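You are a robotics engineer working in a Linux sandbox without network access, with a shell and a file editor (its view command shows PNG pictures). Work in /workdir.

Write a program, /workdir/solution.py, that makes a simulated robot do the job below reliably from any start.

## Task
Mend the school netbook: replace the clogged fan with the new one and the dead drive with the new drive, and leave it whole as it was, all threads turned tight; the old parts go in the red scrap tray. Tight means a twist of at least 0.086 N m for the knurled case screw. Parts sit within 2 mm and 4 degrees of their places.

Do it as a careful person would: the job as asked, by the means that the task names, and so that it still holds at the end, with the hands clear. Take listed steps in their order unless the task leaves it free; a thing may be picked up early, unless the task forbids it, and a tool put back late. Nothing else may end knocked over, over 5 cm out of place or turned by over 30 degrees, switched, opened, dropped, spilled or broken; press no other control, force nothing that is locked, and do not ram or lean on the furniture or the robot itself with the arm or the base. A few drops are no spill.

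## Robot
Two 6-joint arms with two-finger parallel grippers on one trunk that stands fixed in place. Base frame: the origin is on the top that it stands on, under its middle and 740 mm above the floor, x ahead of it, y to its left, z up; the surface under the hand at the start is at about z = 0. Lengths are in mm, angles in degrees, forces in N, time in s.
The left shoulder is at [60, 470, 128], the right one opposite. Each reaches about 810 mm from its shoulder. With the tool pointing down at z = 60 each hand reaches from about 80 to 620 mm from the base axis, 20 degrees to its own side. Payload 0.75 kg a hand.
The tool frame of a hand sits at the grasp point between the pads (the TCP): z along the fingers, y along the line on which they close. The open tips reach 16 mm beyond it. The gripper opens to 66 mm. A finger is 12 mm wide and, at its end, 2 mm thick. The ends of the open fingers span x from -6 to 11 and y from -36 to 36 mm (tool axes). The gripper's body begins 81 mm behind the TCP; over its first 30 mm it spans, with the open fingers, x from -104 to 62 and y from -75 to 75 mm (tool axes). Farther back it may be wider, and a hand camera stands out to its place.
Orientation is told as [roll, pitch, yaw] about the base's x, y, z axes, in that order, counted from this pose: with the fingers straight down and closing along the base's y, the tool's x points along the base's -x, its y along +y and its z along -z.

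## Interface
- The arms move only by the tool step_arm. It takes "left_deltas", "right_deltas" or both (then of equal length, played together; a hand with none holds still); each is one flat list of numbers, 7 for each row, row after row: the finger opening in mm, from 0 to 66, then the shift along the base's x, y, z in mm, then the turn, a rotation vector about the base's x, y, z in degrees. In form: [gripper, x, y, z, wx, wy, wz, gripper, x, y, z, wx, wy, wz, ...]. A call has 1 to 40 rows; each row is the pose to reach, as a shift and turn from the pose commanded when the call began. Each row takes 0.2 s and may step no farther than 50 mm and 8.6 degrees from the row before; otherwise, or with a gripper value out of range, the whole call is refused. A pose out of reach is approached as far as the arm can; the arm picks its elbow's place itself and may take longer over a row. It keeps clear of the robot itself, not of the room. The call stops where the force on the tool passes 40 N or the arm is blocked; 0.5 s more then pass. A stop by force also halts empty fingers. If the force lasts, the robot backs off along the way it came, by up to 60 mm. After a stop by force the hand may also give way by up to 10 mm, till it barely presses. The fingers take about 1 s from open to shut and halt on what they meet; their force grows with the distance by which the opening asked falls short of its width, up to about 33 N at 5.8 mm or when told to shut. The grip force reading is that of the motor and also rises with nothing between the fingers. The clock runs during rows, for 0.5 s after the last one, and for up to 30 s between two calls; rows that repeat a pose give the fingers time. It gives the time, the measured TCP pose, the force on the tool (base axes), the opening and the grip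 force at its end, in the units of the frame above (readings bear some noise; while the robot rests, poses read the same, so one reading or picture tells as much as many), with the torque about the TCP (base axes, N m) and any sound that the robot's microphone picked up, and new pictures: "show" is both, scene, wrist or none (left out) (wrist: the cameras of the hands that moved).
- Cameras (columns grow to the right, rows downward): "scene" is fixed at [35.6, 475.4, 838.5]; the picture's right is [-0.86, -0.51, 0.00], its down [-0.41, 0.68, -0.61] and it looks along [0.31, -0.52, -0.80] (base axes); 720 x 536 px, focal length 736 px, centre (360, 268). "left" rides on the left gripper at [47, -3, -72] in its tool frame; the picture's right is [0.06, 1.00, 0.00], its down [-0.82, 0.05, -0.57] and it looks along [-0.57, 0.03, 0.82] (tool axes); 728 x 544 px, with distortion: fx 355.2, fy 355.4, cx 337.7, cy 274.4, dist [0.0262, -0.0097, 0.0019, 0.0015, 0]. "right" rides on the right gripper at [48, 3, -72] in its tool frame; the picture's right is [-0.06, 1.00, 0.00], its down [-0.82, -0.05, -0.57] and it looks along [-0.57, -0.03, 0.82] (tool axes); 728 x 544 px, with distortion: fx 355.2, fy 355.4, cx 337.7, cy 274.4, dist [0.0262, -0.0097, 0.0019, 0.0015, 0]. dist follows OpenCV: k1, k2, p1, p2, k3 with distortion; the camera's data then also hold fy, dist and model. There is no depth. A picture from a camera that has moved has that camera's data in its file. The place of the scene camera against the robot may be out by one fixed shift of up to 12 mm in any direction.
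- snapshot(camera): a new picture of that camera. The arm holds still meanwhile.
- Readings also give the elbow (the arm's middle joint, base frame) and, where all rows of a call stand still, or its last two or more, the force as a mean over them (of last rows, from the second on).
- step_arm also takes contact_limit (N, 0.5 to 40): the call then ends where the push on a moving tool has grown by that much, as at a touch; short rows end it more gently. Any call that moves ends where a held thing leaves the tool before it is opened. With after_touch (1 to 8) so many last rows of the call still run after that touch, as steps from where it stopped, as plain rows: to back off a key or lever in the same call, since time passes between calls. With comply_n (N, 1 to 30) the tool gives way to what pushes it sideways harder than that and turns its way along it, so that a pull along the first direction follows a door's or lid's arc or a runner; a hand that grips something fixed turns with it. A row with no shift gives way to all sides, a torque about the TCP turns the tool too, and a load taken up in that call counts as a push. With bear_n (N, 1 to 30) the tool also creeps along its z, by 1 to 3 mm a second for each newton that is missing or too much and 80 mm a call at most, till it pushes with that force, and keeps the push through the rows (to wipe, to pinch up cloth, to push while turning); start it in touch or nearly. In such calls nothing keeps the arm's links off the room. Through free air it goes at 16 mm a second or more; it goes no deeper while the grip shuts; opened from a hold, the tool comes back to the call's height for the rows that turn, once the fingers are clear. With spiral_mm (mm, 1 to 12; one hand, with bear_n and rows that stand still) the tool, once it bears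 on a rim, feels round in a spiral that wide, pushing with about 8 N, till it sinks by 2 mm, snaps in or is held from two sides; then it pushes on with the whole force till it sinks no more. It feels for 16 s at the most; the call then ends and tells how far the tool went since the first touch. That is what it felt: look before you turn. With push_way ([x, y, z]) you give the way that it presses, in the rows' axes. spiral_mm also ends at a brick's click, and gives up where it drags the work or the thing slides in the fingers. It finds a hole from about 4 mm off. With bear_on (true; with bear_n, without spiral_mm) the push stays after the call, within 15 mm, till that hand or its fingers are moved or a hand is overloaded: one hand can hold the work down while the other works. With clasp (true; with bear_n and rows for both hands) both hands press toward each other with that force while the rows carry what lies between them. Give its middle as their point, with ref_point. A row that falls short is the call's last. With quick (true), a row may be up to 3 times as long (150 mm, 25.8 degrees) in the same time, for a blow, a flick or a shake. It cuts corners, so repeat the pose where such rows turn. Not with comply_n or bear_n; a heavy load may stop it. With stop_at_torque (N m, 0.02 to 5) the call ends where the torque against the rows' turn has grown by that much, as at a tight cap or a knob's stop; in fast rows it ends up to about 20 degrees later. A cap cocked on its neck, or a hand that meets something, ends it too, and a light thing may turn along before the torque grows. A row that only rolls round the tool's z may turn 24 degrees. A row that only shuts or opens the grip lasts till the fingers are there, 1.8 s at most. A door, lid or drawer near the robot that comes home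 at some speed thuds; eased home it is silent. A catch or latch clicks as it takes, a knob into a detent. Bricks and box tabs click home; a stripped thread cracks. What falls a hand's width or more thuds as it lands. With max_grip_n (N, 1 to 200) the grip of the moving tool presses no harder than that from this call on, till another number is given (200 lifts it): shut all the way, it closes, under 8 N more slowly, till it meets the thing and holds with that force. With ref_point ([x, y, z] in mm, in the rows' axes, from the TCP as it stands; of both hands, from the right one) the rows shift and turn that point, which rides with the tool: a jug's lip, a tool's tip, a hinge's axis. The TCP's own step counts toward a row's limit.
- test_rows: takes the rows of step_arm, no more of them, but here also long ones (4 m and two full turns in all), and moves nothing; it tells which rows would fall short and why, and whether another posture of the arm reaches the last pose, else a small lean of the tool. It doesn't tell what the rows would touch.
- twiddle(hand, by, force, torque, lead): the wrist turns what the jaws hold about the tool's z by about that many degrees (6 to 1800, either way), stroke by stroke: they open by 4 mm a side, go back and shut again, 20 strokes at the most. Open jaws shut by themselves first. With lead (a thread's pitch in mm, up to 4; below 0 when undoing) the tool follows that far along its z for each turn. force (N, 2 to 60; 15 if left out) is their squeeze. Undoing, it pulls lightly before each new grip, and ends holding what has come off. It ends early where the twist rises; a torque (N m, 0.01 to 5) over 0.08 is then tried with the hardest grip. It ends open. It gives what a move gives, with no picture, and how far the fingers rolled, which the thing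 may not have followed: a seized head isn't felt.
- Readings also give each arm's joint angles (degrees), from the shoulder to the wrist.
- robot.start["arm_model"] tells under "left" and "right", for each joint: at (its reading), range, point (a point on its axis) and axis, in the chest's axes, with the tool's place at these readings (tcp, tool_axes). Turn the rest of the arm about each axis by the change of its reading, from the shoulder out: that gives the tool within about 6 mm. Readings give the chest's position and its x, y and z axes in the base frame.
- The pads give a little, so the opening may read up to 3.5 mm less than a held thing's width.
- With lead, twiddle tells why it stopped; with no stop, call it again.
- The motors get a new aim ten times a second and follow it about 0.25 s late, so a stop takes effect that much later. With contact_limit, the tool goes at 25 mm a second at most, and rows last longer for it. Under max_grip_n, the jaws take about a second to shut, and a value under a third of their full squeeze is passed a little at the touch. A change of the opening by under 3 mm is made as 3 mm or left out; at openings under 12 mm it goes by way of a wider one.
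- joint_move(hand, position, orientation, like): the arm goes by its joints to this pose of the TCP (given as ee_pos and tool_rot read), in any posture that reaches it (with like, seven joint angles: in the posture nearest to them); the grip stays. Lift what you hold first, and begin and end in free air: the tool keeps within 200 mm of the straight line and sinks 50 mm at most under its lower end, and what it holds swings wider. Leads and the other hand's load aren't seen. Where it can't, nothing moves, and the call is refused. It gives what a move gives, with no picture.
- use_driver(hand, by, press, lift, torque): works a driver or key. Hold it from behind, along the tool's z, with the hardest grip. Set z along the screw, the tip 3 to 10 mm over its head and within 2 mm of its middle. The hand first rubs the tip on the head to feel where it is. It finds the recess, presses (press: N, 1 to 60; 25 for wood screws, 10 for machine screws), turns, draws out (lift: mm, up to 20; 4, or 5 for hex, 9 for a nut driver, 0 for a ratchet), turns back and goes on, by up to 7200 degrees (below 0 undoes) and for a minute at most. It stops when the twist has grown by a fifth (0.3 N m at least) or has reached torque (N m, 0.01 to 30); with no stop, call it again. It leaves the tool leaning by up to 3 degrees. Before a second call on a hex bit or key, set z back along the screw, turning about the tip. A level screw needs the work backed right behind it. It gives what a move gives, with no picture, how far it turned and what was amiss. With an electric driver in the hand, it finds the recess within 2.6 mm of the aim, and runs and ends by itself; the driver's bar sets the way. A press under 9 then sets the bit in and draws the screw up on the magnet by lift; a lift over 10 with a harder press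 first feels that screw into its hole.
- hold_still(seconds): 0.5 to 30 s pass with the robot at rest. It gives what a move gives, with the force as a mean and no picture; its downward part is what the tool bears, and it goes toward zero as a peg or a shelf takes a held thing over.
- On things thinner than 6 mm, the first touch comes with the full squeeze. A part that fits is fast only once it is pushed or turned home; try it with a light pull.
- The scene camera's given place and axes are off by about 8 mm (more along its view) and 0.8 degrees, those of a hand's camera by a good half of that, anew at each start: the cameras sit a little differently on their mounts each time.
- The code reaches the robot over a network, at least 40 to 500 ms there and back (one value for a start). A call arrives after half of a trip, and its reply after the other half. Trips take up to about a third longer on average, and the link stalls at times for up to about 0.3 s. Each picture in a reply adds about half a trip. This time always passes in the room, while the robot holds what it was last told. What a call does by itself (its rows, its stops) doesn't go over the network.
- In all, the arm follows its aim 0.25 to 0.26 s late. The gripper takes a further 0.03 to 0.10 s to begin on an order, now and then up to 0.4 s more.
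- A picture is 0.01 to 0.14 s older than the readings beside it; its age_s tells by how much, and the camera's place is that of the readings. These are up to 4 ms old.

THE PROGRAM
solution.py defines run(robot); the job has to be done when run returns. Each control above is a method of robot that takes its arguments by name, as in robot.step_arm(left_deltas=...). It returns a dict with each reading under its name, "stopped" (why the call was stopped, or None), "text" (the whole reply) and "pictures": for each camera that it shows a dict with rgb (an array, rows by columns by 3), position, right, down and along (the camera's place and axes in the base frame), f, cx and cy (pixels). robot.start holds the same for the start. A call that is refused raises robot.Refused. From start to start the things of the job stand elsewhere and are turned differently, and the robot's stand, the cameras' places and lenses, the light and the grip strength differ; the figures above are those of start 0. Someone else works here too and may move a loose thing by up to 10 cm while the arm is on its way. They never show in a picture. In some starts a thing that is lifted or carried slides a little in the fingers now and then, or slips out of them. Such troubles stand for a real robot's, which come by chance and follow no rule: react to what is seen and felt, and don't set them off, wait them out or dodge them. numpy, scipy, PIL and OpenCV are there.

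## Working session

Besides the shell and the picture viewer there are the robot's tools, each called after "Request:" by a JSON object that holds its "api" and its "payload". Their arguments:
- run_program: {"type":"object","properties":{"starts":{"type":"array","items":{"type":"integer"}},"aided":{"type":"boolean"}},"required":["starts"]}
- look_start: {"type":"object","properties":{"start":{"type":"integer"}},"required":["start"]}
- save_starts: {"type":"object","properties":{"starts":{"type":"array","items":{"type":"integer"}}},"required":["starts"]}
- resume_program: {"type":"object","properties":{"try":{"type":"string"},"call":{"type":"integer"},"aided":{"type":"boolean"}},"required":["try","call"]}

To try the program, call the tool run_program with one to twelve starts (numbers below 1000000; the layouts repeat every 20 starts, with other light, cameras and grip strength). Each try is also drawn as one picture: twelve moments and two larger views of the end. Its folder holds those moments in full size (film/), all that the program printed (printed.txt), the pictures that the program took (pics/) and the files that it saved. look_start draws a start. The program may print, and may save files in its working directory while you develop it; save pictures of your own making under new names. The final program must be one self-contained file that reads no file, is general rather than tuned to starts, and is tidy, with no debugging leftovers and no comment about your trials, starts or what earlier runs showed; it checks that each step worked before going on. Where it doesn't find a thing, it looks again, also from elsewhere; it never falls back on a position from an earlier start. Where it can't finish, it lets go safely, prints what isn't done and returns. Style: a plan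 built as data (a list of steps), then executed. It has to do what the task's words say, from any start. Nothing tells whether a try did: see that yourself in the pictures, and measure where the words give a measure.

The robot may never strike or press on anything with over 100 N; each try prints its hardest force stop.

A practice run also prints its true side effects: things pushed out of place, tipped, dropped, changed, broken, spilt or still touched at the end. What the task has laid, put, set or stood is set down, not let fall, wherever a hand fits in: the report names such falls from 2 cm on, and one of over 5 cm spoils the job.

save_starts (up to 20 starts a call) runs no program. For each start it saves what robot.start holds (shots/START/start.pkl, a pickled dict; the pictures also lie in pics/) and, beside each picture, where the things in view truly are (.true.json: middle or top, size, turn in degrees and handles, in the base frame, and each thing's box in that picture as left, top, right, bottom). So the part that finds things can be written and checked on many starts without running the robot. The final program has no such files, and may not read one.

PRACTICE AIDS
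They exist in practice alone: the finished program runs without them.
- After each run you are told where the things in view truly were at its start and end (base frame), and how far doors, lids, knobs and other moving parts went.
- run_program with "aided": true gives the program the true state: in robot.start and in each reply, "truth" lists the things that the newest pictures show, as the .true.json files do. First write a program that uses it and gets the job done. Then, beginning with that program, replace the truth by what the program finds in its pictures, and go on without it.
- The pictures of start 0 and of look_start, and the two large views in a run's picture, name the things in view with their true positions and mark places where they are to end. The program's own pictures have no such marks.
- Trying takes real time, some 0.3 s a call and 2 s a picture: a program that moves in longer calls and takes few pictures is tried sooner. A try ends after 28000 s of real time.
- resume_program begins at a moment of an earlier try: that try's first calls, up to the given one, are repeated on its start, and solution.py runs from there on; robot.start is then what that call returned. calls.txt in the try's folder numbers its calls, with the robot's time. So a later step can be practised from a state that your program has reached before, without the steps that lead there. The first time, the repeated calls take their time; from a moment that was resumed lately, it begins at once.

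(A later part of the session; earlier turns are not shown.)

```bash
cd /workdir && cat src/40_arm.py
```

```text
# ---------------------------------------------------------------- the arms

JOINTS = [0, 1, 3, 4, 5, 6]
STIFFNESS = np.array([0.75, 4.6, 3.96, 0.18, 0.65, 0.18])
SCATTER = np.array([0.07, 0.08, 0.08, 0.08, 0.08, 0.15])
FINGERTIPS = (3.5, 0.0, TIP)
OPEN = 66.0


class Trouble(Exception):
    """A step did not work out."""


class Arm:
    """The joint chain as it is told, and its true form as the hand's pictures reveal it.

    The true form has a small twist at the base and at each link, and one more at the tool that
    holds only near the last picture. A Kalman filter keeps these twists.
    """

    def __init__(self, model, chest):
        frames = [chest @ pose(model["point"][0])]
        for j in JOINTS:
            z = np.array(model["axis"][j]) / np.linalg.norm(model["axis"][j])
            x = np.cross(z, np.eye(3)[np.argmin(np.abs(z))])
            x /= np.linalg.norm(x)
            frames.append(chest @ pose(model["point"][j], np.c_[x, np.cross(z, x), z]))
        tool = chest @ pose(model["tcp"], Rotation.from_matrix(np.array(model["tool_axes"]).T).as_matrix())
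        self.links = [frames[0]] + [inv(a) @ b for a, b in zip(frames, frames[1:] + [tool])]
        self.zero = np.array(model["at"])[JOINTS]
        self.limits = np.array(model["range"])[JOINTS]
        self.spin = np.sign(frames[-1][:3, 2] @ tool[:3, 2])
        self.begin(np.eye(4))

    def begin(self, base):
        """Starts the filter afresh from a rough pose of the robot's base in the bench frame."""
        self.base = base
        self.twists = np.zeros((8, 6))
        self.bends = [np.eye(4)] * 8
        sigma = np.tile([0.35, 0.35, 0.35, 0.07, 0.07, 0.07], (8, 1))
        sigma[0] = [5, 5, 3, 0.5, 0.5, 0.5]
        sigma[1:7, 5] = [0.4, 0.4, 0.4, 3, 3, 3]
        self.local = sigma[7] ** 2
        self.cov = np.diag(sigma.ravel() ** 2)
        self.cov[:6, :6] += spread((15, 15, 0), (0, 0, 2), inv(base @ self.links[0]))

    @property
    def shoulder(self):
        return self.chain(self.zero, True)[0][:3, 3]

    def chain(self, angles, true):
        """The frames of the base, the six joints and the tool."""
        frames, at = [], self.base if true else np.eye(4)
        for k, link in enumerate(self.links):
            at = at @ link
            if 1 <= k <= 6:
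                angle = np.radians(angles[k - 1] - self.zero[k - 1])
                c, s = np.cos(angle), np.sin(angle)
                at = at @ np.array([[c, -s, 0, 0], [s, c, 0, 0], [0, 0, 1, 0], [0, 0, 0, 1]])
            if true:
                at = at @ self.bends[k]
            frames.append(at)
        return frames

    def tool(self, angles, true=True):
        return self.chain(angles, true)[-1]

    def solve(self, goal, angles, true=True):
        """Joint angles near the given ones for this pose, or None."""
        angles = np.array(angles, float)
        for _ in range(40):
            frames = np.array(self.chain(angles, true))
            error = difference(goal, frames[-1])
            if np.abs(error).max() < 0.005:
                return angles
            axes, levers = frames[1:7, :3, 2], frames[-1, :3, 3] - frames[1:7, :3, 3]
            jacobian = np.vstack([np.cross(axes, levers).T * np.pi / 180, axes.T])
            step = np.linalg.lstsq(jacobian, error, rcond=1e-4)[0]
            angles += step * min(1, 20 / np.abs(step).max())
        return None

    def posture(self, goal):
        """The joint angles with the elbow up and the wrist unflipped that give this pose, or None."""
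        way = [p[:2, 3] - (self.base @ self.links[0])[:2, 3] for p in (self.tool(self.zero), goal)]
        swing = wrap(np.degrees(np.arctan2(way[1][1], way[1][0]) - np.arctan2(way[0][1], way[0][0])))
        guess = np.array([self.zero[0] + swing * self.spin, 15, 90, 0, 75, 0])
        relative = self.tool(guess)[:3, :3].T @ goal[:3, :3]
        guess[5] = self.spin * np.degrees(np.arctan2(relative[1, 0] - relative[0, 1], relative[0, 0] + relative[1, 1]))
        angles = self.solve(goal, guess)
        if angles is not None:
            angles[5] = wrap(angles[5])
        return angles

    def effect(self, angles, point):
        """Shift of a point of the tool, and turn of the tool, for a degree of each joint."""
        frames = np.array(self.chain(angles, True))
        axes, levers = frames[1:7, :3, 2], moved(frames[-1], point) - frames[1:7, :3, 3]
        return np.vstack([np.cross(axes, levers).T * np.pi / 180, axes.T])

    def reach(self, angles):
        return np.linalg.norm(self.tool(angles, False)[:2, 3] - self.links[0][:2, 3])

    def stiction(self, angles):
        """How far each command has to lead its joint before the joint follows."""
        return np.array([0.28, 0.0016 * max(self.reach(angles), 300), 0.48, 0.12, 0.1, 0.35])

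    def order(self, angles):
        """The pose to ask for so that the arm, sagging under its own weight, aims at these angles."""
        return self.tool(angles - np.array([0, 0.0022 * self.reach(angles), 0.55, 0, 0, 0]), False)

    def sensitivity(self, angles):
        frames = self.chain(angles, True)
        return np.hstack([adjoint(inv(frames[-1]) @ frame) for frame in frames])

    def doubt(self, angles):
        """Covariance of the tool's pose, in the tool's frame."""
        jacobian = self.sensitivity(angles)
        return jacobian @ self.cov @ jacobian.T

    def learn(self, angles, seen, information):
        """Takes in a sighting of the tool's pose, whose information matrix is in the tool's frame."""
        before = self.twists.ravel().copy()
        for _ in range(3):
            jacobian = self.sensitivity(angles)
            miss = to_twist(inv(self.tool(angles)) @ seen) + jacobian @ (self.twists.ravel() - before)
            gain = self.cov @ jacobian.T @ np.linalg.solve(
                np.eye(6) + information @ jacobian @ self.cov @ jacobian.T, information)
            self.twists = (before + gain @ miss).reshape(8, 6)
            self.bends = [from_twist(twist) for twist in self.twists]
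        self.cov = self.cov - gain @ jacobian @ self.cov
        self.cov = (self.cov + self.cov.T) / 2

    def fade(self, keep):
        self.twists[7] *= keep
        self.bends[7] = from_twist(self.twists[7])
        self.cov[42:] *= keep
        self.cov[:, 42:] *= keep
        self.cov[42:, 42:] += np.diag(self.local) * (1 - keep ** 2)


class Hand:
    """Moves one hand through true poses in the bench frame, making up for the joints' stiction.

    The lead is how far each joint's command lies ahead of the joint.
    """

    def __init__(self, robot, name):
        self.robot, self.name = robot, name
        self.side = 1 if name == "left" else -1
        start = robot.start
        self.arm = Arm(start["arm_model"][name], pose(start["chest position"], np.array(start["chest axes"]).T))
        self.angles = self.arm.zero
        self.lead = np.zeros(6)
        self.grip = OPEN
        self.load = None
        self.snapped = False
        self.read(start)
        view = View(start["pictures"][name])
        self.mount = inv(self.arm.tool(self.angles, False)) @ view.told
        fingers = Fit(view, finger_outline(self.width), inv(self.mount), spread(4, 0.5, self.mount))
        if fingers.share > 0.5:
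            self.mount = inv(fingers.at)

    @property
    def at(self):
        return self.arm.tool(self.angles)

    @property
    def wrist(self):
        """How far the last joint has rolled the tool, clockwise."""
        return self.angles[5] * self.arm.spin

    def read(self, reply):
        name = self.name
        self.reply = reply
        told = pose(reply[name + "_ee_pos"],
                    Rotation.from_euler("xyz", reply[name + "_tool_rot"], degrees=True).as_matrix() @ DOWN)
        coarse = np.array(reply[name + "_joint angles"])[JOINTS]
        fine = self.arm.solve(told, coarse, False)
        angles = coarse if fine is None else fine
        self.arm.fade(0.9 * np.exp(-np.abs(angles - self.angles).max() / 10))
        self.angles = angles
        self.width = reply[name + "_width"]

    def step(self, rows, **options):
        """One call of the robot. Tells why it was stopped, if it was."""
        try:
            self.read(self.robot.step_arm(**{self.name + "_deltas": np.ravel(rows).round(4).tolist()}, **options))
        except self.robot.Refused as refusal:
            raise Trouble(f"a move of the {self.name} hand was refused: {refusal}") from refusal
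        stopped = self.reply["stopped"]
        self.snapped |= "snap" in (self.reply.get("heard") or "")
        if stopped:
            self.lead = np.zeros(6)
        if self.load and (self.width < self.load.width - 5 or "left the tool" in (stopped or "")):
            part, self.load = self.load, None
            part.put(part.at, None)
            part.astray = True
            raise Trouble(f"the {part.name} slipped out of the {self.name} hand")
        return stopped

    def play(self, commands, loaded=False, **options):
        """One call through these commanded joint angles."""
        origin = self.arm.order(self.angles + self.lead)
        stopped = self.step([[self.grip, *difference(self.arm.order(command), origin)] for command in commands], **options)
        if not stopped:
            self.lead = commands[-1] - self.angles
        if not loaded:
            self.lead = self.free_lead()
        return stopped

    def free_lead(self):
        stiction = self.arm.stiction(self.angles)
        return np.clip(self.lead, -stiction, stiction)

    def easing(self, command):
        """Commands in short steps from the present one to this one, which is then held."""
        begin = self.angles + self.lead
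        way = difference(self.arm.tool(command, False), self.arm.tool(begin, False))
        count = int(max(np.linalg.norm(way[:3]) / 12, np.linalg.norm(way[3:]) / 4)) + 1
        return [begin + (command - begin) * min(k / count, 1) for k in range(1, count + 2)]

    def path(self, at, angles, goal, pace):
        """Poses on the straight line to the goal, rolling the way that the wrist has room for."""
        relative = at[:3, :3].T @ goal[:3, :3]
        roll = np.degrees(np.arctan2(relative[1, 0] - relative[0, 1], relative[0, 0] + relative[1, 1]))
        end = self.arm.posture(goal)
        if end is not None:
            roll += 360 * np.round((end[5] - angles[5]) * self.arm.spin / 360 - roll / 360)
        lean = turn_vector(relative @ turn((0, 0, -roll)))
        shift = goal[:3, 3] - at[:3, 3]
        count = int(np.ceil(max(np.linalg.norm(shift) / pace, np.hypot(np.linalg.norm(lean), roll) / 6.5) - 0.01))
        return [pose(at[:3, 3] + share * shift, at[:3, :3] @ turn(share * lean) @ turn((0, 0, share * roll)))
                for share in np.linspace(0, 1, max(count, 1) + 1)[1:]]

    def move(self, *goals, pace=30.0, rest=1, **options):
        """Straight lines through these poses; pace is in mm a row."""
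        commands, at, angles, lead = [], self.at, self.angles, self.free_lead()
        for goal in goals:
            for at in self.path(at, angles, goal, pace):
                station = self.arm.solve(at, angles)
                if station is None:
                    raise Trouble(f"the {self.name} hand can't reach {goal[:3, 3].round()}")
                step = station - angles
                lead = lead + (np.sign(step) * self.arm.stiction(station) - lead) * np.clip(np.abs(step) / 0.1, 0, 1) ** 2
                angles = station
                commands.append(station + lead)
        if np.abs(self.lead - self.free_lead()).max() > 0.3:
            commands[:1] = self.easing(commands[0])[:-1]
        commands += commands[-1:] * rest
        while len(commands) > 40:
            if self.play(commands[:24], loaded=True):
                return self.reply["stopped"]
            commands = commands[24:]
        return self.play(commands, **options)

    def fingers(self, opening):
        self.grip = float(opening)
        self.step([[self.grip, 0, 0, 0, 0, 0, 0]] * 2)

    def relax(self):
        """Takes the leads back, so that the hand neither presses nor creeps."""
        self.play(self.easing(self.angles))

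    def miss(self, goal, point=FINGERTIPS):
        """The shift of a point of the tool, and the turn, that would take the tool to the goal."""
        at = self.at
        return np.r_[moved(goal, point) - moved(at, point), difference(goal, at)[3:]]

    def nudge(self, goal, point, tolerance):
        """One small step, made with those joints that bring the most gain for their scatter."""
        effect = self.arm.effect(self.angles, point) / tolerance[:, None]
        wanted = self.miss(goal, point) / tolerance
        lead, stiction = self.free_lead(), self.arm.stiction(self.angles)
        choices = []
        for used in itertools.product((0, 1), repeat=6):
            step = np.linalg.lstsq(effect * used, wanted, rcond=1e-6)[0] * used
            scatter = (SCATTER ** 2 + (0.1 * (np.sign(step) * stiction - lead)) ** 2) * used
            choices.append((((effect @ step - wanted) ** 2).sum() + 0.7 * (effect ** 2 @ scatter).sum(), step))
        step = min(choices[1:], key=lambda choice: choice[0])[1]
        return self.play(self.easing(self.angles + step + np.where(step != 0, np.sign(step) * stiction, 0.7 * lead)))

    def settle(self, goal, point=FINGERTIPS, aside=0.7, height=1.2, lean=1.0, twist=0.8, tries=14):
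        """Corrects until a point of the tool is where it would be at the goal."""
        tolerance = np.array([aside, aside, height, lean, lean, twist])
        for count in range(tries + 1):
            miss = self.miss(goal, point) / tolerance
            worst = max(np.hypot(*miss[:2]), abs(miss[2]), np.hypot(*miss[3:5]), abs(miss[5]))
            if worst < 1 + 0.1 * max(0, count - tries / 2):
                return True
            far = np.abs(self.miss(goal, point)[:3]).max() > 6
            if count == tries or (self.move(goal, pace=10) if far else self.nudge(goal, point, tolerance)):
                return False

    def exert(self, force):
        """Pushes with this force on what the fingertips touch; it stays so until the hand is moved."""
        lead = self.arm.effect(self.angles, FINGERTIPS)[:3].T @ force * 0.18 / np.pi / STIFFNESS
        lead += self.arm.stiction(self.angles) * np.clip(lead / 0.1, -1, 1)
        return self.play(self.easing(self.angles + lead), loaded=True)

    def push(self, goal):
        """The force that the leads give on the straight way to the goal, beyond what the joints' friction takes."""
        way = self.miss(goal)[:3]
        step = np.linalg.solve(self.arm.effect(self.angles, FINGERTIPS), np.r_[way / np.linalg.norm(way), 0, 0, 0])
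        return STIFFNESS * (self.lead - np.sign(step) * self.arm.stiction(self.angles)) @ np.radians(step) * 1000

    def drag(self, goal, way, most, step=3.0, point=FINGERTIPS, steer=True):
        """Works up (way 1) or down (-1) to a goal, asking a little more each time, until it stalls against the most.

        Without steer it doesn't press sideways when it stalls.
        """
        beyond, before, snapped = shifted(goal, z=100 * way), None, self.snapped
        for _ in range(60):
            miss = self.miss(goal, point)
            left = way * miss[2]
            if left < 0.5 or self.snapped != snapped:
                return True
            stalled = before is not None and before - left < 1
            if stalled and self.push(beyond) > most:
                break
            miss = (miss - np.clip(miss, -0.25, 0.25)) * (steer or not stalled)
            miss[2] = way * min(left, step)
            effect = self.arm.effect(self.angles, point)
            lead = self.lead
            if before is None:
                lead = np.clip(np.linalg.solve(effect, [0, 0, way, 0, 0, 0]) / 0.02, -1, 1) * self.arm.stiction(self.angles)
            before = left
            if self.play(self.easing(self.angles + np.linalg.solve(effect, miss) + lead), loaded=True):
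                break
        return False

    def roll(self, by, advance=0.0, pace=22.0, regrip=None, **options):
        """Turns the tool clockwise about its own z while it advances along it; pace is in degrees a row.

        With regrip, the fingers are shut for the turn, then open that wide and turn back.
        """
        count = int(abs(by) / pace) + 1
        shares = np.arange(count + 1) / count
        axis = self.arm.order(self.angles + self.lead)[:3, 2]
        rows = [[0 if regrip else self.grip, *axis * advance * share, *axis * by * share] for share in [*shares, 1]]
        if regrip:
            rows += [[regrip, *axis * advance, *axis * by * share] for share in [*shares[::-1], 0]]
        return self.step(rows, **options)
```

```bash
cd /workdir && cat src/50_things.py src/60_bench.py
```

```text
# ---------------------------------------------------------------- the things of the job
# The bench frame has its origin on the table under the netbook's cleats, x away from the robot.
# A part's own frame lies in the middle of its underside. Bodies are boxes: x0, x1, y0, y1, z0, z1.

BOARD_TOP, FITTINGS_TOP = 12.0, 22.0
BOARD = np.vstack([box(-154.3, 144, -379, 379, BOARD_TOP, BLUE, 0.6, 12),
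                   box(-146.9, 136.8, -371.9, 371.9, BOARD_TOP, STRIPE, 0.1, 10, 10),
                   line((-108.9, 42, 21.9), (-108.9, -42, 21.9), LIGHT, 0.3, 5),
                   *[ring(-89.9, y, 22.15, radius, kind, 0.1, 16)
                     for y in (190.1, 245.1) for radius, kind in ((8.55, LIGHT), (3.97, DARK))]])
BOARD_BODIES = [(-154, 144, -379, 379, 0, 11.5), (-108.5, 108.5, -50, 50, 0, 21.5), (-30, 30, -142, 142, 0, 21.5),
                (-98.4, -81.4, 181.6, 198.6, 0, 21.5), (-98.4, -81.4, 236.6, 253.6, 0, 21.5)]
NETBOOK = np.vstack([box(-99, 99, -131.8, 131.8, 47.6, LIGHT, 1.0, 10, 15),
                     box(46.05, 90, -95, 95, 49.6, DARK, 0.2, 4, 2),
                     box(79, 88, -60, 80, 31.7, DARK, 0.2, 5, sides="n"),
                     box(-87.9, 40.95, -117.9, 117.9, 47.85, GROOVE, 0.25, 4, 3),
                     box(-75, 25, -88, 88, 47, DARK, 0.1, 3.5, 2),
                     *[ring(-68, y, 47, 2, DARK, 0.1, 10) for y in (-103, 103)]])
NETBOOK_BODIES = [(-97, 97, -130, 130, 12, 31), (-97, -76, -130, 130, 12, 46), (26, 45, -130, 130, 12, 46),
                  (91, 97, -130, 130, 12, 47), (-97, 97, 96, 130, 12, 46), (-97, 97, -130, -96, 12, 46)]
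COVER = np.vstack([*[line((-39, y, 2.9), (-20, y, 2.9), GROOVE, 0.2, 6) for y in range(24, 73, 4)],
                   *[line((-41.5, y + 1, 2.9), (-41.5, y - 1, 2.9), DARK, 0.5) for y in range(24, 73, 4)],
                   *[line((-17, y - 1, 2.9), (-17, y + 1, 2.9), DARK, 0.1) for y in range(24, 73, 4)],
                   box(-41, -17.5, 23.3, 72.7, 2.9, DARK, 0.4, 2, 1, "rl"),
                   box(-7.6, 7.6, -54.6, 54.6, 13.7, ANY, 0.4, 4, 4.5)])
COVER_SEAM = box(-64.5, 64.75, -118.05, 118.05, 3, GROOVE, 0.2, 4, 3)
COVER_EDGE = box(-64, 64, -117.5, 117.5, 3, ANY, 0.2, 6, 3)
COVER_ENDS = box(-64, 64, -117.5, 117.5, 3, ANY, 0.2, 3, 3, "rl")
BATTERY = np.vstack([box(-20, 20, -85, 85, 30.5, DARK, 0.1, step, 1, sides) for step, sides in ((5, "nf"), (1.5, "rl"))])
BATTERY_EDGE = box(-26.6, 26.6, -93.9, 93.9, 29.5, LIGHT, 0.6, 12, 6)
SCREW = np.vstack([ring(0, 0, 18.3, 7.35, LIGHT, 0.15), ring(0, 0, 17.3, 8.85, KNURL, 0.25),
                   ring(0, 0, 8.5, 8.75, KNURL, 0.25)])
SCREW_SIDES = np.vstack([line((0, 8.8, 8.5), (0, 8.8, 17.3), KNURL, 0.25, 1.7),
                         line((0, -8.8, 17.3), (0, -8.8, 8.5), KNURL, 0.25, 1.7),
                         line((0, 1.9, 0), (0, 1.9, 7.5), ANY, 0.25, 1.8), line((0, -1.9, 7.5), (0, -1.9, 0), ANY, 0.25, 1.8)])
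SCREW_END = ring(0, 0, 0.5, 1.9, LIGHT, 0.4, 10)
HEAD = np.array([0, 0, 13.0])
FACE = np.array([ring(0, 0, 0, radius, ANY)[:, :3] for radius in (1.2, 5.5)])
SCREW_BODIES = [(-a, a, -b, b, 8.6, 17.2) for a, b in ((8.3, 2.2), (7.4, 4.3), (6.1, 6.1), (4.3, 7.4), (2.2, 8.3))]
FAN = np.vstack([ring(0, -5, 9.85, 15.8, DARK, 0.1, 28), ring(0, -5, 9.85, 7, LIGHT, 0.3, 14)])
FAN_EDGE = box(-25.05, 25.05, -26, 18, 9.85, LIGHT, 0.12, 3, 4, "nrf")
FAN_FINS = np.vstack([line((22, 18.1, 9.85), (-22, 18.1, 9.85), LIGHT, 0.2),
                      line((-22, 18.1, 9.85), (22, 18.1, 9.85), RED, 0.5)])
DRIVE = box(-17, 17, -41.5, -37.4, 6.9, RED, 0.3)
DRIVE_EDGE = box(-26.7, 26.7, -35.6, 35.6, 7.9, LIGHT, 0.25, 3.5, 3)
DEAD_LABEL = np.vstack([box(10, 23, -30, 30, 7.9, DARK, 0.1, 3.5),
                        box(-23, 10, -30, 30, 7.9, LIGHT, 0.1, 3.5, 1, "nrl")])
NEW_LABEL = box(10.3, 23.1, -30.2, 29.8, 8, BLUE, 0.2, 3)
TRAY = box(-55.4, 55.4, -80.5, 80.5, 21, RED, 1.5, 6, 10)
TRAY_BODIES = [(-54, -52, -78, 78, 0, 19), (52, 54, -78, 78, 0, 19), (-53, 53, -79, -77, 0, 19), (-53, 53, 77, 79, 0, 19)]
GRIPPER_BODIES = [(-30, 25, -48, 48, -81, -15), (30, 72, -25, 25, -81, -60), (-104, 62, -75, 75, -200, -81)]


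def gripper_bodies(width):
    near, _, far = finger_edges(width, 1)
    levels = (TIP, 10, 5, -3, -15)
    return [(far(back)[0], near(back)[0], -near(back)[1], near(back)[1], back, front)
            for front, back in zip(levels, levels[1:])] + GRIPPER_BODIES


Site = namedtuple("Site", "base place depth play push pull", defaults=(0, 10, 3, 18))
Site.__doc__ = """A place for a part, in the frame of a base thing: how deep the part sinks into it and how far off
it may lie there (mm), and how hard it is pushed in and pulled out at the most (N)."""
SITES = {
    "battery bay": Site("netbook", flat(62.5, 0, 32), 18, 1.8, 12, 35),
    "cover recess": Site("netbook", flat(-23.5, 0, 47), 3, 1.8, 8, 12),
    "fan pocket": Site("netbook", flat(-25, 50, 36), 6, 1.8, 7, 16),
    "drive pocket": Site("netbook", flat(-25, -34.85, 36), 6, 1.8, 7, 16),
    "left hole": Site("netbook", flat(-68, 103, 46.8), 3.2, 2, 4, 10),
    "right hole": Site("netbook", flat(-68, -103, 46.8), 3.2, 2, 4, 10),
    "near holder": Site("board", flat(-89.9, 190.1, 14.8), 7.3, 2.5, 4, 14),
    "far holder": Site("board", flat(-89.9, 245.1, 14.8), 7.3, 2.5, 4, 14),
    "fan pedestal": Site("board", flat(65, -200, 20)),
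    "drive pedestal": Site("board", flat(65, -301.7, 20)),
    "tray's left half": Site("tray", flat(0, 42, 4)),
    "tray's right half": Site("tray", flat(0, -30, 4)),
    "board's free corner": Site("board", flat(-68, -265, BOARD_TOP)),
    "middle of the table": Site("table", flat(-205, 535, 0)),
    "table": Site("table", flat(-228, 300, 0, 20)),
}
THREAD, PITCH = 4.8, 0.8


class Thing:
    """Something on the bench: how it looks, what it hides, and where it is thought to be.

    Its place is given in the frame of its holder, which is a hand, another thing or, if None, the bench.
    It looks the same when turned by its period. Its outline has extra lines when it is loose, seated or held.
    """
    sure, least = 0.75, 0.6  # for a find in a new place, these shares of its outline in view, and of all of it, have to show

    def __init__(self, name, outline, bodies, place, period=360, loose=None, seated=None, held=None):
        self.name, self.bodies, self.place, self.holder, self.period = name, bodies, place, None, period
        self.astray, self.doubt, self.leads = False, RESTING, []
        self.looks = [outline if extra is None else np.vstack([outline, extra]) for extra in (loose, seated, held)]

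    @property
    def at(self):
        return self.place if self.holder is None else self.holder.at @ self.place

    @property
    def middle(self):
        return moved(self.at, np.reshape(self.bodies, (-1, 3, 2)).mean((0, 2)))

    @property
    def size(self):
        return np.ptp(cloud(self.bodies, np.inf), axis=0)

    @property
    def lies(self):
        """The ways to lie: level and turned any way, or turned a little and with one side propped up."""
        slopes = [np.eye(3)[axis] * np.degrees(np.arcsin(np.clip(rise / self.size[1 - axis], -0.8, 0.8)))
                  for axis in (0, 1) for rise in (-42, -20, 20, 42)]
        ways = [(yaw, (0, 0, 0)) for yaw in range(-self.period // 2, self.period // 2, 5)]
        ways += itertools.product(range(-30, 31, 6), slopes)
        return [turn((0, 0, heading(self.at) + yaw)) @ turn(slope) for yaw, slope in ways]

    @property
    def fallen(self):
        """Covariance of the pose about one of the lies."""
        return spread(2 + self.size / 45, (*(400 / self.size[1::-1]), 3), pose((0, 0, self.size[2])))

    @property
    def outline(self):
        loose, seated, held = self.looks
        return loose if self.holder is None else seated if self.holder.name == "netbook" else held

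    def seen_from(self, eye):
        """The outline for an eye at this point of the thing's own frame."""
        return self.outline

    def matches(self, view, fit):
        """Whether a fit of the thing's outline shows the thing."""
        return fit.share > 0.6 and len(fit.agreeing) >= min(24, 0.5 * len(self.outline))

    @staticmethod
    def alike(a, b):
        """Whether two sightings tell of the same pose."""
        off = difference(a, b)
        return np.linalg.norm(off[:3]) < 8 and np.linalg.norm(off[3:]) < 8

    def put(self, at, holder):
        self.place = at if holder is None else inv(holder.at) @ at
        self.holder = holder


class Part(Thing):
    """A thing that the hands move. It is gripped across its x at some height, with some room for the open fingers."""

    def __init__(self, name, outline, bodies, site, width, room, grip_height, **looks):
        super().__init__(name, outline, bodies, SITES[site].place, **looks)
        self.site, self.width, self.grip_height = SITES[site], width, grip_height
        self.opening = min(OPEN, width + room)

    @property
    def top(self):
        return moved(self.at, self.outline[:, :3])[:, 2].max()


class Screw(Part):
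    """A knurled screw, with the holder in which it waits. Its outline changes with the side that it shows."""
    sure, least = 0.78, 0.43
    fallen = spread(1.2, (7, 7, 0.1), pose(HEAD))

    def __init__(self, name, site, stand):
        super().__init__(name, SCREW, SCREW_BODIES, site, 17, 13, 10.8)
        self.stand = SITES[stand]
        self.place = shifted(self.place, z=-THREAD)

    def matches(self, view, fit):
        """An empty holder has much the same outline, but a dark bore in the middle of its face."""
        eye = inv(fit.at)[:3, 3] - HEAD
        face = FACE + HEAD + (0, 0, 5 * np.sign(eye[2]))
        inner, outer = np.median(view.sample(view.project(moved(fit.at, face))).mean(-1), axis=1)
        plain = inner > 0.78 * outer or abs(eye[2]) < 0.45 * np.linalg.norm(eye)
        return plain and fit.share > 0.5 and len(fit.agreeing) > 15

    @staticmethod
    def alike(a, b):
        return np.linalg.norm(moved(a, HEAD) - moved(b, HEAD)) < 6 and a[:3, 2] @ b[:3, 2] > 0.94

    def seen_from(self, eye):
        x, y, z = eye - HEAD
        aside = np.hypot(x, y)
        cap, top, bottom = SCREW.reshape(3, -1, 8).copy()
        near = top[:, :2] @ (x, y) > 8.8 ** 2
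        cap[near, 2] -= 0.8 * aside / np.hypot(aside, z)
        if z < 0:
            rims = np.vstack([top[near], bottom[~near]])
            if -z > 1.2 * aside:
                bottom[:, 6] = ANY
                rims = np.vstack([top[near], bottom[~near], SCREW_END])
            rims[:, 3:6] *= -1
        else:
            far = top[~near] if z > 0.6 * aside else top[:0]
            cap[~near, 6] = LIGHT if z > 0.6 * aside else ANY
            rims = np.vstack([cap, far, bottom[near]])
        sides = SCREW_SIDES[(SCREW_SIDES[:, 2] > 8.5) | ((8.5 - SCREW_SIDES[:, 2]) * aside > 8.8 * z)]
        return np.vstack([rims, placed(flat(0, 0, 0, np.degrees(np.arctan2(y, x))), sides[:len(sides) * (aside > 0.4 * abs(z))])])


def tipped(middle, yaw, angle):
    """The pose of a screw whose head's middle is here, turned by yaw and then tipped about its x."""
    return pose(middle, turn((0, 0, yaw)) @ turn((angle, 0, 0))) @ pose(-HEAD)


# How far a fallen screw may be tipped, and how high the middle of its head then lies.
LIES = {42: 9.2, 90: 8.8, 180: 5.3}


def looks(edge):
    """A part's edge is lighter than its pocket or its pedestal, but not than all that it may come to lie on."""
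    loose = edge.copy()
    loose[:, 6] = ANY
    return dict(loose=loose, seated=edge, held=edge)


def things():
    fan = dict(bodies=[(-25, 25, -26, 25, 0, 6)], width=50, room=8, grip_height=1.8, **looks(FAN_EDGE))
    drive = dict(bodies=[(-26, 26, -35, 35, 0, 6.5)], width=54, room=8, grip_height=1.8, **looks(DRIVE_EDGE))
    found = {thing.name: thing for thing in [
        Thing("table", np.zeros((0, 8)), [], np.eye(4)),
        Thing("board", BOARD, BOARD_BODIES, np.eye(4)),
        Thing("netbook", NETBOOK, NETBOOK_BODIES, np.eye(4)),
        Thing("tray", TRAY, TRAY_BODIES, flat(45, 260, BOARD_TOP), period=180),
        Part("cover", COVER, [(-65.5, 65.5, -119, 119, -0.5, 2.6), (-7, 7, -54, 54, 0, 13)], "cover recess",
             16, 20, 4.8, loose=COVER_EDGE, seated=COVER_SEAM, held=COVER_ENDS),
        Part("battery", BATTERY, [(-28, 29, -96, 96, 17, 28.5), (-15, 26, -93, 93, 0, 18)], "battery bay",
             54, 12, 20, period=180, loose=BATTERY_EDGE, held=BATTERY_EDGE),
        Screw("left screw", "left hole", "far holder"),
        Screw("right screw", "right hole", "near holder"),
        Part("clogged fan", FAN, site="fan pocket", **fan),
        Part("dead drive", np.vstack([DRIVE, DEAD_LABEL]), site="drive pocket", **drive),
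        Part("new fan", np.vstack([FAN, FAN_FINS]), site="fan pedestal", **fan),
        Part("new drive", np.vstack([DRIVE, NEW_LABEL]), site="drive pedestal", **drive)]}
    for part in found.values():
        if isinstance(part, Part):
            part.holder = found[part.site.base]
    return found


# ---------------------------------------------------------------- looking

class Bench:
    """The two hands, the things, and the pictures that tie them together."""

    def __init__(self, robot):
        self.robot = robot
        self.hands = {name: Hand(robot, name) for name in ("left", "right")}
        self.things = things()
        self.netbook = self.things["netbook"]
        self.scene_base = None
        self.working = None

    def where(self, site):
        return self.things[site.base].at @ site.place

    def showing(self, group, view, frame):
        """The samples of these things, in the given frame, that nothing hides from the view's camera."""
        eye = view.camera[:3, 3]
        outline = np.vstack([placed(thing.at, thing.seen_from(moved(inv(thing.at), eye))) for thing in group])
        bodies = [(thing.at, body) for thing in self.things.values() for body in thing.bodies]
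        bodies += [(hand.at, body) for hand in self.hands.values() if hand is not view.hand
                   for body in gripper_bodies(hand.width)]
        hidden = np.any([behind(eye, outline[:, :3], *body) for body in bodies], axis=0)
        return placed(inv(frame), outline[~hidden])

    def with_riders(self, thing):
        return [other for other in self.things.values() if thing in (other, other.holder)]

    def fit_landmarks(self, view, cov):
        """Lays the board and the netbook on a view whose camera has this covariance in the bench frame."""
        netbook = self.showing(self.with_riders(self.netbook), view, np.eye(4))
        netbook[:, 7] += 0.15
        outline = np.vstack([self.showing([self.things["board"]], view, np.eye(4)), netbook])
        return Fit(view, outline, inv(view.camera), cov)

    def picture(self, camera):
        return View(self.robot.snapshot(camera=camera)["pictures"][camera])

    def sight_board(self, camera):
        """Where the board lies in the robot's base frame, by what is told of one camera; or None."""
        view, fits = self.picture(camera), []
        view.hand = self.hands.get(camera)
        if view.hand:
            view.hidden = finger_mask(view, inv(view.hand.mount), view.hand.width)
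        slant = 3.0 if view.hand else 0.8
        lies = [turn((0, 0, yaw)) for yaw in range(-45, 46, 3)]
        for guess in candidates(view, view.told, BOARD[BOARD[:, 6] == BLUE], (330, 0, 0), 220, lies, 4, 3.0):
            view.camera = inv(guess) @ view.told
            fits.append(self.fit_landmarks(view, spread((8, 8, 10), (slant, slant, 1.5))))
        fit = max(fits, key=Fit.merit)
        note("board", None, None, camera, round(fit.share, 2), len(fit.agreeing), to_twist(view.told @ fit.at))
        return view.told @ fit.at if fit.share > (0.7 if view.hand else 0.35) else None

    def find_board(self):
        """Tells the arms roughly where the board is, by the median of all cameras that show it."""
        sightings = {camera: self.sight_board(camera) for camera in ("scene", *self.hands)}
        places = [(*at[:2, 3], 0, heading(at)) for at in sightings.values() if at is not None]
        if not places:
            return False
        board = flat(*np.median(places, axis=0))
        self.scene_base = inv(board if sightings["scene"] is None else sightings["scene"])
        for hand in self.hands.values():
            hand.arm.begin(inv(board))
        return True

    def scene(self):
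        view = self.picture("scene")
        view.hand, view.camera = None, self.scene_base @ view.told
        return view

    def view(self, hand):
        """A picture by this hand, from which the hand learns where it truly is."""
        view = self.picture(hand.name)
        view.hidden = finger_mask(view, inv(hand.mount), hand.width)
        view.hand, view.camera = hand, hand.at @ hand.mount
        fit = self.fit_landmarks(view, carried(2 * hand.arm.doubt(hand.angles) + spread(0.3, 0.1), hand.at))
        view.fixed = fit.share > 0.55 and len(fit.agreeing) > 20
        if view.fixed:
            seen = inv(fit.at) @ inv(hand.mount)
            hand.arm.learn(hand.angles, seen, adjoint(seen).T @ fit.information @ adjoint(seen))
            view.camera = hand.at @ hand.mount
        return view

    def fit(self, view, thing, cov):
        """Lays a thing, with what rides on it, on a view; cov is that of its pose in its own frame."""
        return Fit(view, self.showing(self.with_riders(thing), view, thing.at), inv(view.camera) @ thing.at, cov)

    def sight(self, view, thing, cov):
        """Corrects a thing's place from a view. Tells whether it was seen."""
        fit = self.fit(view, thing, cov)
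        seen = thing.matches(view, fit)
        if seen:
            thing.put(view.camera @ fit.at, thing.holder)
        return seen

    def ground(self, points, without, margin=0.0):
        """The height of what lies under these points, or within a margin of them, but for one thing."""
        heights = np.zeros(len(points))
        for thing in self.things.values():
            for body in thing.bodies * (thing is not without):
                corners = moved(thing.at, cloud([body], np.inf))
                low, high = corners.min(0), corners.max(0)
                over = np.all((points[:, :2] > low[:2] - margin) & (points[:, :2] < high[:2] + margin), axis=1)
                heights[over] = np.maximum(heights[over], high[2])
        return heights

    def screw_guesses(self, view, screw, centre, radius):
        """The screws' sites round a centre, and for each way to lie the poses there that meet the most edges."""
        grey = cv2.GaussianBlur(paled(view.smooth), (0, 0), 2.0)
        slope = np.dstack(np.gradient(grey)[::-1]) / (grey[..., None] + 25)
        slope /= np.linalg.norm(slope, axis=2, keepdims=True) + 0.02
        to_camera = inv(view.camera)

        def best(spots, lie):
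            at = to_camera @ pose(spots.mean(0)) @ lie
            outline = screw.seen_from(inv(at)[:3, 3])
            pixels = view.project(moved(to_camera, spots[:, None] + moved(lie, outline[:, :3])))
            response = (view.sample(pixels, slope) * across(view, outline, at)[1]).sum(-1) * view.clear(pixels)
            kinds = outline[:, 6]
            score = np.select([kinds == KNURL, kinds == LIGHT], [-response, response], np.abs(response) - 0.2).mean(1)
            return -score.max(), pose(spots[score.argmax()]) @ lie

        tiles = []
        for offset in itertools.product(range(-radius, radius + 15, 30), repeat=2):
            spots = centre[:2] + offset + list(itertools.product(range(-14, 15, 2), repeat=2))
            spots = np.c_[spots, self.ground(spots, screw)]
            local = moved(to_camera, spots)
            tiles.append(spots[view.clear(view.project(local)) & (local[:, 2] > 40)])
        sites = [self.where(site) for name, site in SITES.items() if name.endswith(("hole", "holder"))]
        guesses = [at for at in sites if np.abs(at[:2, 3] - centre[:2]).max() < radius + 15]
        for angle, height in LIES.items():
            lies = [tipped((0, 0, height), yaw, angle) for yaw in range(0, 360, 20 if angle % 180 else 360)]
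            found = [each for spots in tiles if len(spots)
                     for each in sorted((best(spots, lie) for lie in lies), key=itemgetter(0))[:2]]
            guesses += [at for _, at in sorted(found, key=itemgetter(0))[:7]]
        return guesses

    def likely_fits(self, view, thing, centre, radius):
        """Fits of a thing's outline round a centre: from many guesses, and once more from the best of them."""
        def fit(at):
            outline = thing.seen_from(moved(inv(at), view.camera[:3, 3]))
            return Fit(view, outline, inv(view.camera) @ at, self.along_sight(view, at, depth) + thing.fallen)

        if isinstance(thing, Screw):
            depth, guesses = 2, self.screw_guesses(view, thing, centre, radius)
        else:
            depth, guesses = 9, [at for level in (0, 15, 30, 45) for at in
                                 candidates(view, view.camera, thing.outline, (*centre[:2], level), radius, thing.lies)]
        fits = sorted(map(fit, guesses), key=Fit.merit, reverse=True)
        if not isinstance(thing, Screw):
            fits += [fit(view.camera @ each.at) for each in fits[:5]]
        return sorted(fits, key=Fit.merit, reverse=True)

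    def recognise(self, view, thing, centre, radius):
        """Looks for a thing anywhere round a centre, however it is turned. Tells whether it was found."""
        eye = view.camera[:3, 3]
        twins = [other for other in self.things.values() if other.bodies is thing.bodies and other is not thing]
        for fit in self.likely_fits(view, thing, centre, radius):
            at = view.camera @ fit.at
            sight = moved(at @ inv(thing.at), thing.middle) - eye
            taken = any(np.linalg.norm(np.cross(sight, twin.middle - eye)) < 12 * np.linalg.norm(sight) for twin in twins)
            taken |= sum(thing.alike(at, lead) for lead in thing.leads) > 1
            enough = fit.share > thing.sure and len(fit.agreeing) > thing.least * fit.samples
            if enough and thing.matches(view, fit) and not taken and -6 < at[2, 3] < 75:
                note("LAST", fit)
                thing.put(at, None)
                return True
        return False

    @staticmethod
    def along_sight(view, at, deviation):
        """Covariance of a pose whose distance from the camera is in doubt."""
        way = np.r_[moved(inv(at), view.camera[:3, 3]), 0, 0, 0]
        return np.outer(way, way) * deviation ** 2 / (way @ way)

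    def look(self, hand):
        """A view by this hand, with the netbook's place in its cleats brought up to date."""
        view = self.view(hand)
        fit = self.fit(view, self.netbook, NUDGED)
        if fit.share > 0.6 and len(fit.agreeing) > 60 and hand.load is not self.things["cover"]:
            self.netbook.place = view.camera @ fit.at
        return view


NUDGED = spread((0.6, 0.6, 0.001), (0.001, 0.001, 0.25))
RESTING = spread((2.5, 2.5, 0.6), (0.4, 0.4, 2.5))
GRIPPED = spread((0.3, 1.0, 0.6), (0.5, 0.3, 0.25))
RISEN = spread((0.5, 0.5, 3.0), 0.5)
LEANING = spread(0.3, (7, 7, 0.1))
STILL = spread(0.1, 0.1)
SLID = spread((0.3, 1.2, 3.0), (4.0, 0.4, 0.25))
FALLEN = spread(2.5, (4, 4, 3))
LET_GO = spread((2, 2, 1.5), 1.5)
```

```bash
cd /workdir && sed -n 1,330p src/70_handling.py
```

```text
# ---------------------------------------------------------------- handling

HIGH, CLEAR = 87.0, 13.0
REST = {"left": (-40, 290, 150), "right": (-40, -290, 150)}


def tool_pose(tips, yaw, lean=0.0, point=FINGERTIPS):
    """The pose with the fingertips here, turned by yaw, and leaning about the line on which they close."""
    return pose(tips, turn((0, 0, yaw)) @ DOWN @ turn((0, lean, 0))) @ pose(-np.array(point))


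def comfortable(hand, goal):
    """Whether the arm takes this pose clear of the trunk and its joints' ends, with a bent elbow and room to rise."""
    angles = hand.arm.posture(goal)
    from_trunk = np.linalg.norm(moved(inv(hand.arm.base) @ goal, cloud(GRIPPER_BODIES, 40))[:, :2], axis=1).min()
    return (angles is not None and from_trunk > 40 and angles[2] > max(54 - (180 - tilt(goal)) / 1.7, 42)
            and np.all((angles > hand.arm.limits[:, 0] + 9) & (angles < hand.arm.limits[:, 1] - 9))
            and hand.arm.posture(shifted(goal, z=60)) is not None)


def intrusion(bench, goal, part):
    """How deep the hand, open round a part, would reach into other things at this pose."""
    points = moved(goal, cloud(gripper_bodies(part.opening), 10))
    return (bench.ground(points, part, 1.5) - points[:, 2]).max()


def grip_for(bench, hand, part, *places):
    """The tool's pose in the part's frame that suits all of these places: as central and upright as there is room for."""
    def cost(choice):
        yaw, lean, offset = choice
        cramped = max(0, *(intrusion(bench, place @ grip(*choice), part) for place in places))
        return 4 * cramped + 4 * (yaw < 0) + abs(lean - 1) / 10 + np.abs(offset) @ (0.4, 0.15, 0.8)

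    def grip(yaw, lean, offset):
        return tool_pose(np.add(offset, (0, 0, part.grip_height)), yaw * hand.side, np.sign(yaw) * lean)

    offsets = [(0, 0, 0)]
    if part.doubt is FALLEN:
        aside, along = (part.opening - part.width) / 2 - 1.5, part.size[1] / 7
        offsets = itertools.product((0, -aside, aside), (0, -along, along), (0, 1 + part.size[2] / 10))
    for choice in sorted(itertools.product((90, -90), range(-33, 34, 3), offsets), key=cost):
        if all(comfortable(hand, place @ grip(*choice)) for place in places):
            if cost(choice) < 36:
                note("grip", hand, part, choice, round(cost(choice), 1))
                return grip(*choice)
            break
    part.astray = True
    raise Trouble(f"the {hand.name} hand doesn't get at the {part.name}")


def headroom(bench, hand, at):
    """How far the hand has to rise from this pose to pass over what lies there. A load is kept low."""
    if not hand.load:
        return HIGH - moved(at, FINGERTIPS)[2]
    load = moved(hand.load.place, [(0, 0, 0), *cloud(hand.load.bodies, 22)])
    points = moved(at, np.vstack([cloud(gripper_bodies(hand.width), 22), load]))
    return (np.maximum(bench.ground(points, hand.load, 12), FITTINGS_TOP) - points[:, 2]).max() + CLEAR


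def pass_over(bench, hand, goal):
    """Up, across and down, with the fingertips and their load clear of all that lies on the bench."""
    pace, stations = 15 if hand.load else 30, []
    if np.linalg.norm(hand.miss(goal)[[0, 1, 5]]) > 8:
        stations = np.array([hand.at, *hand.path(hand.at, hand.angles, goal, 0.68 * pace)])
        heights = stations[:, 2, 3] + [max(0, headroom(bench, hand, at)) for at in stations]
        apart = np.linalg.norm(stations[:, None, :2, 3] - stations[None, :, :2, 3], axis=2)
        stations[:, 2, 3] = (heights - apart).max(1)
    if hand.move(*stations, goal, pace=pace, rest=2):
        raise Trouble(f"the {hand.name} hand met something on its way")


def travel(bench, hand, goal):
    """Takes a hand to a pose over the work, once the other hand has made way."""
    if bench.working not in (None, hand):
        retire(bench, bench.working)
    bench.working = hand
    pass_over(bench, hand, goal)


def retire(bench, hand):
    pass_over(bench, hand, tool_pose(REST[hand.name], 0))
    if bench.working is hand:
        bench.working = None


def stand_clear(bench):
    for hand in bench.hands.values():
        retire(bench, hand)


def views_round(bench, centre, size=0.0):
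    """Views down on a thing of some size from up to three sides, by the nearer free hand as far as it reaches."""
    hands = sorted(bench.hands.values(), key=lambda hand: np.linalg.norm(hand.arm.shoulder - centre))
    heights, stations = np.linspace(max(centre[2] + 55 + 0.55 * size, 130), 130, 3), []
    for hand, yaw in itertools.product(hands, (0, 90, -60)):
        goals = (tool_pose((*centre[:2], z), yaw * hand.side, lean if yaw > 0 else -lean)
                 for z in heights for lean in (0, 10, 20))
        stations += itertools.islice(((hand, goal) for goal in goals if not hand.load and comfortable(hand, goal)), 1)
    for hand, goal in stations[:3]:
        if hand.grip < OPEN:
            hand.fingers(OPEN)
        travel(bench, hand, goal)
        yield bench.view(hand)


def searches(bench, last, size):
    """Views, each with a centre and a radius to search: close by, in the scene picture, then all over the table."""
    for view in views_round(bench, last, size):
        yield view, last, 115
    stand_clear(bench)
    yield bench.scene(), last, 150
    grid = np.array(list(itertools.product(range(-350, 100, 100), (-220, 0, 220), [0.0])))
    for centre in sorted(grid, key=lambda each: np.linalg.norm(each - last)):
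        for view in itertools.islice(views_round(bench, centre, size), 1):
            yield view, centre, 115


def confirmed(bench, thing, first):
    """Whether two views from different sides agree on where a thing lies, which the first view has shown."""
    centre, sightings = thing.middle, [(first.camera, thing.at)]
    for view in views_round(bench, centre, thing.size.max()):
        if bench.recognise(view, thing, centre, 15):
            note("  sighted", view.hand, thing)
            for camera, at in sightings:
                if thing.alike(thing.at, at) and np.linalg.norm(difference(view.camera, camera)[3:]) > 40:
                    return True
            sightings.append((view.camera, thing.at))
    return False


def find(bench, thing):
    """Searches for a thing that isn't where it should be. Its leads are the finds that have not led to a grip."""
    lost_at, thing.astray = thing.at, True
    for view, centre, radius in searches(bench, thing.middle, thing.size.max()):
        if bench.recognise(view, thing, centre, radius):
            note("found", view.hand, thing)
            if confirmed(bench, thing, view):
                thing.astray, thing.doubt = False, FALLEN
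                thing.leads.append(thing.at)
                return
            thing.put(lost_at, None)
    thing.leads.clear()
    raise Trouble(f"the {thing.name} isn't found")


def spot(bench, hand, part):
    if not bench.sight(bench.look(hand), part, part.doubt):
        part.astray = True
        raise Trouble(f"the {part.name} isn't where it was")


def grasp(bench, hand, part, grip):
    """Brings the open fingers down round a part, to this pose in its frame, and shuts them."""
    def over(height):
        closing = (part.at @ grip)[:3, 1]
        return shifted(part.at @ grip, *((0, 0, 1) - closing[2] * closing) * height)

    above = part.top - moved(part.at @ grip, FINGERTIPS)[2]
    hand.fingers(part.opening)
    travel(bench, hand, over(above + 32))
    spot(bench, hand, part)
    hand.move(over(above + 8), pace=6)
    spot(bench, hand, part)
    hand.settle(over(above + 1.5), aside=1, height=2)
    hand.move(over(2.5), pace=4)
    spot(bench, hand, part)
    hand.settle(part.at @ grip, height=0.9)
    miss = hand.miss(part.at @ grip)
    if np.abs(miss).max() > 2.5:
        raise Trouble(f"the fingers don't get round the {part.name}")
    hand.fingers(0)
    if abs(hand.width - part.width + 0.5) > 2.5:
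        hand.fingers(part.opening)
        part.astray = True
        raise Trouble(f"the {part.name} isn't between the fingers")
    askew = to_twist(grip @ inv(hand.at) @ part.at)
    part.place = inv(grip) @ from_twist(askew * (0, 1, 1, 1, 0, 0))
    part.holder, part.leads, hand.load = hand, [], part
    note("gripped", hand, part, miss, askew)


def lift_out(bench, hand, part):
    """Draws the gripped part straight up, out of its site."""
    begin = hand.at
    goal = shifted(begin, z=max(part.site.depth + 3, 9))
    hand.drag(goal, 1, part.site.pull)
    note("lifted", hand, part, hand.miss(goal))
    if hand.miss(goal)[2] > 3:
        hand.drag(begin, -1, part.site.push)
        let_go(bench, hand, part, part.site)
        raise Trouble(f"the {part.name} doesn't come out")
    inspect(bench, hand, part, GRIPPED)


def inspect(bench, hand, part, cov=STILL):
    """Sees how the part lies in the fingers: as it did, within this spread, or has it slid or swung?"""
    view, before = bench.look(hand), part.place

    def swung(angle, cov):
        part.place = pose(FINGERTIPS, turn((0, angle, 0))) @ inv(pose(FINGERTIPS)) @ before
        return bench.fit(view, part, carried(cov, flat(0, 0, part.grip_height)))

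    kept, slid = swung(0, cov), swung(0, SLID)
    fit = slid if len(slid.agreeing) > 1.15 * len(kept.agreeing) + 2 else kept
    if fit.share < 0.6:
        fits = [swung(angle, SLID) for angle in range(-80, 81, 10)]
        fit = max([fit, *(each for each in fits if each.share > 0.75)], key=lambda each: len(each.agreeing))
    part.place = hand.mount @ fit.at if fit.share > 0.55 else before
    note("in hand", hand, part, len(kept.agreeing), len(slid.agreeing), len(fit.agreeing), fit.shown, to_twist(inv(before) @ part.place))
    return view


def locate(bench, part):
    """Finds a part if it has gone astray. A screw that has fallen over is stood up again."""
    for _ in range(4):
        if part.astray:
            find(bench, part)
        if not isinstance(part, Screw) or tilt(part.at) < 15:
            return
        turn_over(bench, part)
    raise Trouble(f"the {part.name} doesn't stand up")


def fetch(bench, hand, part, site):
    """Takes a part up, with a grip that also suits the site that it is meant for."""
    if hand.load is part:
        return
    locate(bench, part)
    if isinstance(part, Screw):
        part.put(flat(*part.at[:3, 3]), part.holder)
        part.doubt = RESTING
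    grasp(bench, hand, part, grip_for(bench, hand, part, part.at, bench.where(site)))
    if isinstance(part, Screw):
        hand.move(part.at @ flat(0, 0, 0, 15) @ inv(part.place))
    lift_out(bench, hand, part)


def bring(bench, hand, part, site):
    """Carries the part to just over a site."""
    travel(bench, hand, shifted(bench.where(site), z=site.depth + 14) @ inv(part.place))
    inspect(bench, hand, part)


def sink(hand, part, place, site):
    """Lowers the part straight on to a place. Tells by how much it stays above it."""
    goal, origin, snug = place @ inv(part.place), part.place[:3, 3], site.depth > 0
    hand.move(shifted(goal, z=site.depth + 5), pace=5)
    hand.settle(shifted(goal, z=site.depth + 3), origin, *((0.5, 1.2, 0.7, 0.5) if snug else (2, 2, 1, 2)))
    hand.drag(shifted(goal, z=-1.5), -1, site.push, 2.5, origin, not isinstance(part, Screw))
    note("down", hand, part, hand.miss(goal, origin))
    return -hand.miss(goal, origin)[2]


def release(hand):
    """Opens the fingers and rises from the load, whose place is in doubt until it is seen."""
    part, hand.load = hand.load, None
    hand.relax()
    part.put(part.at, None)
    part.astray = True
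    hand.fingers(part.opening)
    hand.move(shifted(hand.at, z=28), pace=5)


def set_down(bench, hand):
    """Lowers the hand's load until it rests on something, and lets it go."""
    if hand.load:
        hand.drag(shifted(hand.at, z=-hand.load.at[2, 3] - 3), -1, 4)
        release(hand)


def see_placed(bench, hand, part, site):
    """Sees that a part lies at a site as it should."""
    left_at, part.site, part.astray = part.at, site, True
    part.put(bench.where(site), bench.netbook if site.base == "netbook" else None)
    if not bench.sight(bench.look(hand), part, LET_GO):
        part.put(left_at, None)
        raise Trouble(f"the {part.name} isn't seen at its site")
    off = to_twist(inv(bench.where(site)) @ part.at)
    note("let go", hand, part, off)
    if np.hypot(*off[:2]) > site.play or off[2] > 2.5 or np.linalg.norm(off[3:5]) > 3:
        raise Trouble(f"the {part.name} doesn't lie as it should")
    part.astray, part.doubt = False, RESTING


def let_go(bench, hand, part, site):
    release(hand)
    see_placed(bench, hand, part, site)


def transfer(bench, hand, part, site):
    """Takes a part to a site."""
    fetch(bench, hand, part, site)
    bring(bench, hand, part, site)
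    if sink(hand, part, bench.where(site), site) > (1.8 if site.depth else 5):
        hand.relax()
        raise Trouble(f"the {part.name} doesn't go down")
    let_go(bench, hand, part, site)


def touch(bench, hand, point):
    """Sets the shut fingers on a point of the netbook."""
    place = tool_pose(point, 90 * hand.side, 24)
    hand.fingers(0)
    travel(bench, hand, shifted(place, y=20 * hand.side, z=45))
    bench.look(hand)
    hand.move(shifted(place, z=8), pace=8)
    hand.settle(shifted(place, z=5), aside=1.5, height=2, lean=2, twist=3)
    hand.drag(shifted(place, z=-2), -1, 3)
    note("touch", hand, None, hand.miss(place))
    if np.abs(hand.miss(place)[:3]).max() > 6:
        raise Trouble(f"the {hand.name} hand doesn't get down on the netbook")


def leave(hand):
    hand.relax()
    hand.move(shifted(hand.at, z=15), shifted(hand.at, y=20 * hand.side, z=45), pace=12)


def tip_back(bench, hand, battery):
    """Pushes a battery that has rolled on to its flange back on its foot."""
    way = np.sign(battery.at[2, 0])
    ridge = moved(battery.at, (27 * way, 0, 30))
    level = flat(*ridge - (0, 0, battery.grip_height + 8), heading(battery.at))
    battery.doubt = RESTING
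    grip = grip_for(bench, hand, battery, level @ flat(-28 * way, 0), level @ flat(28 * way, 0))
    hand.fingers(0)
    travel(bench, hand, level @ flat(-28 * way, 0, 20) @ grip)
    battery.astray = True
```

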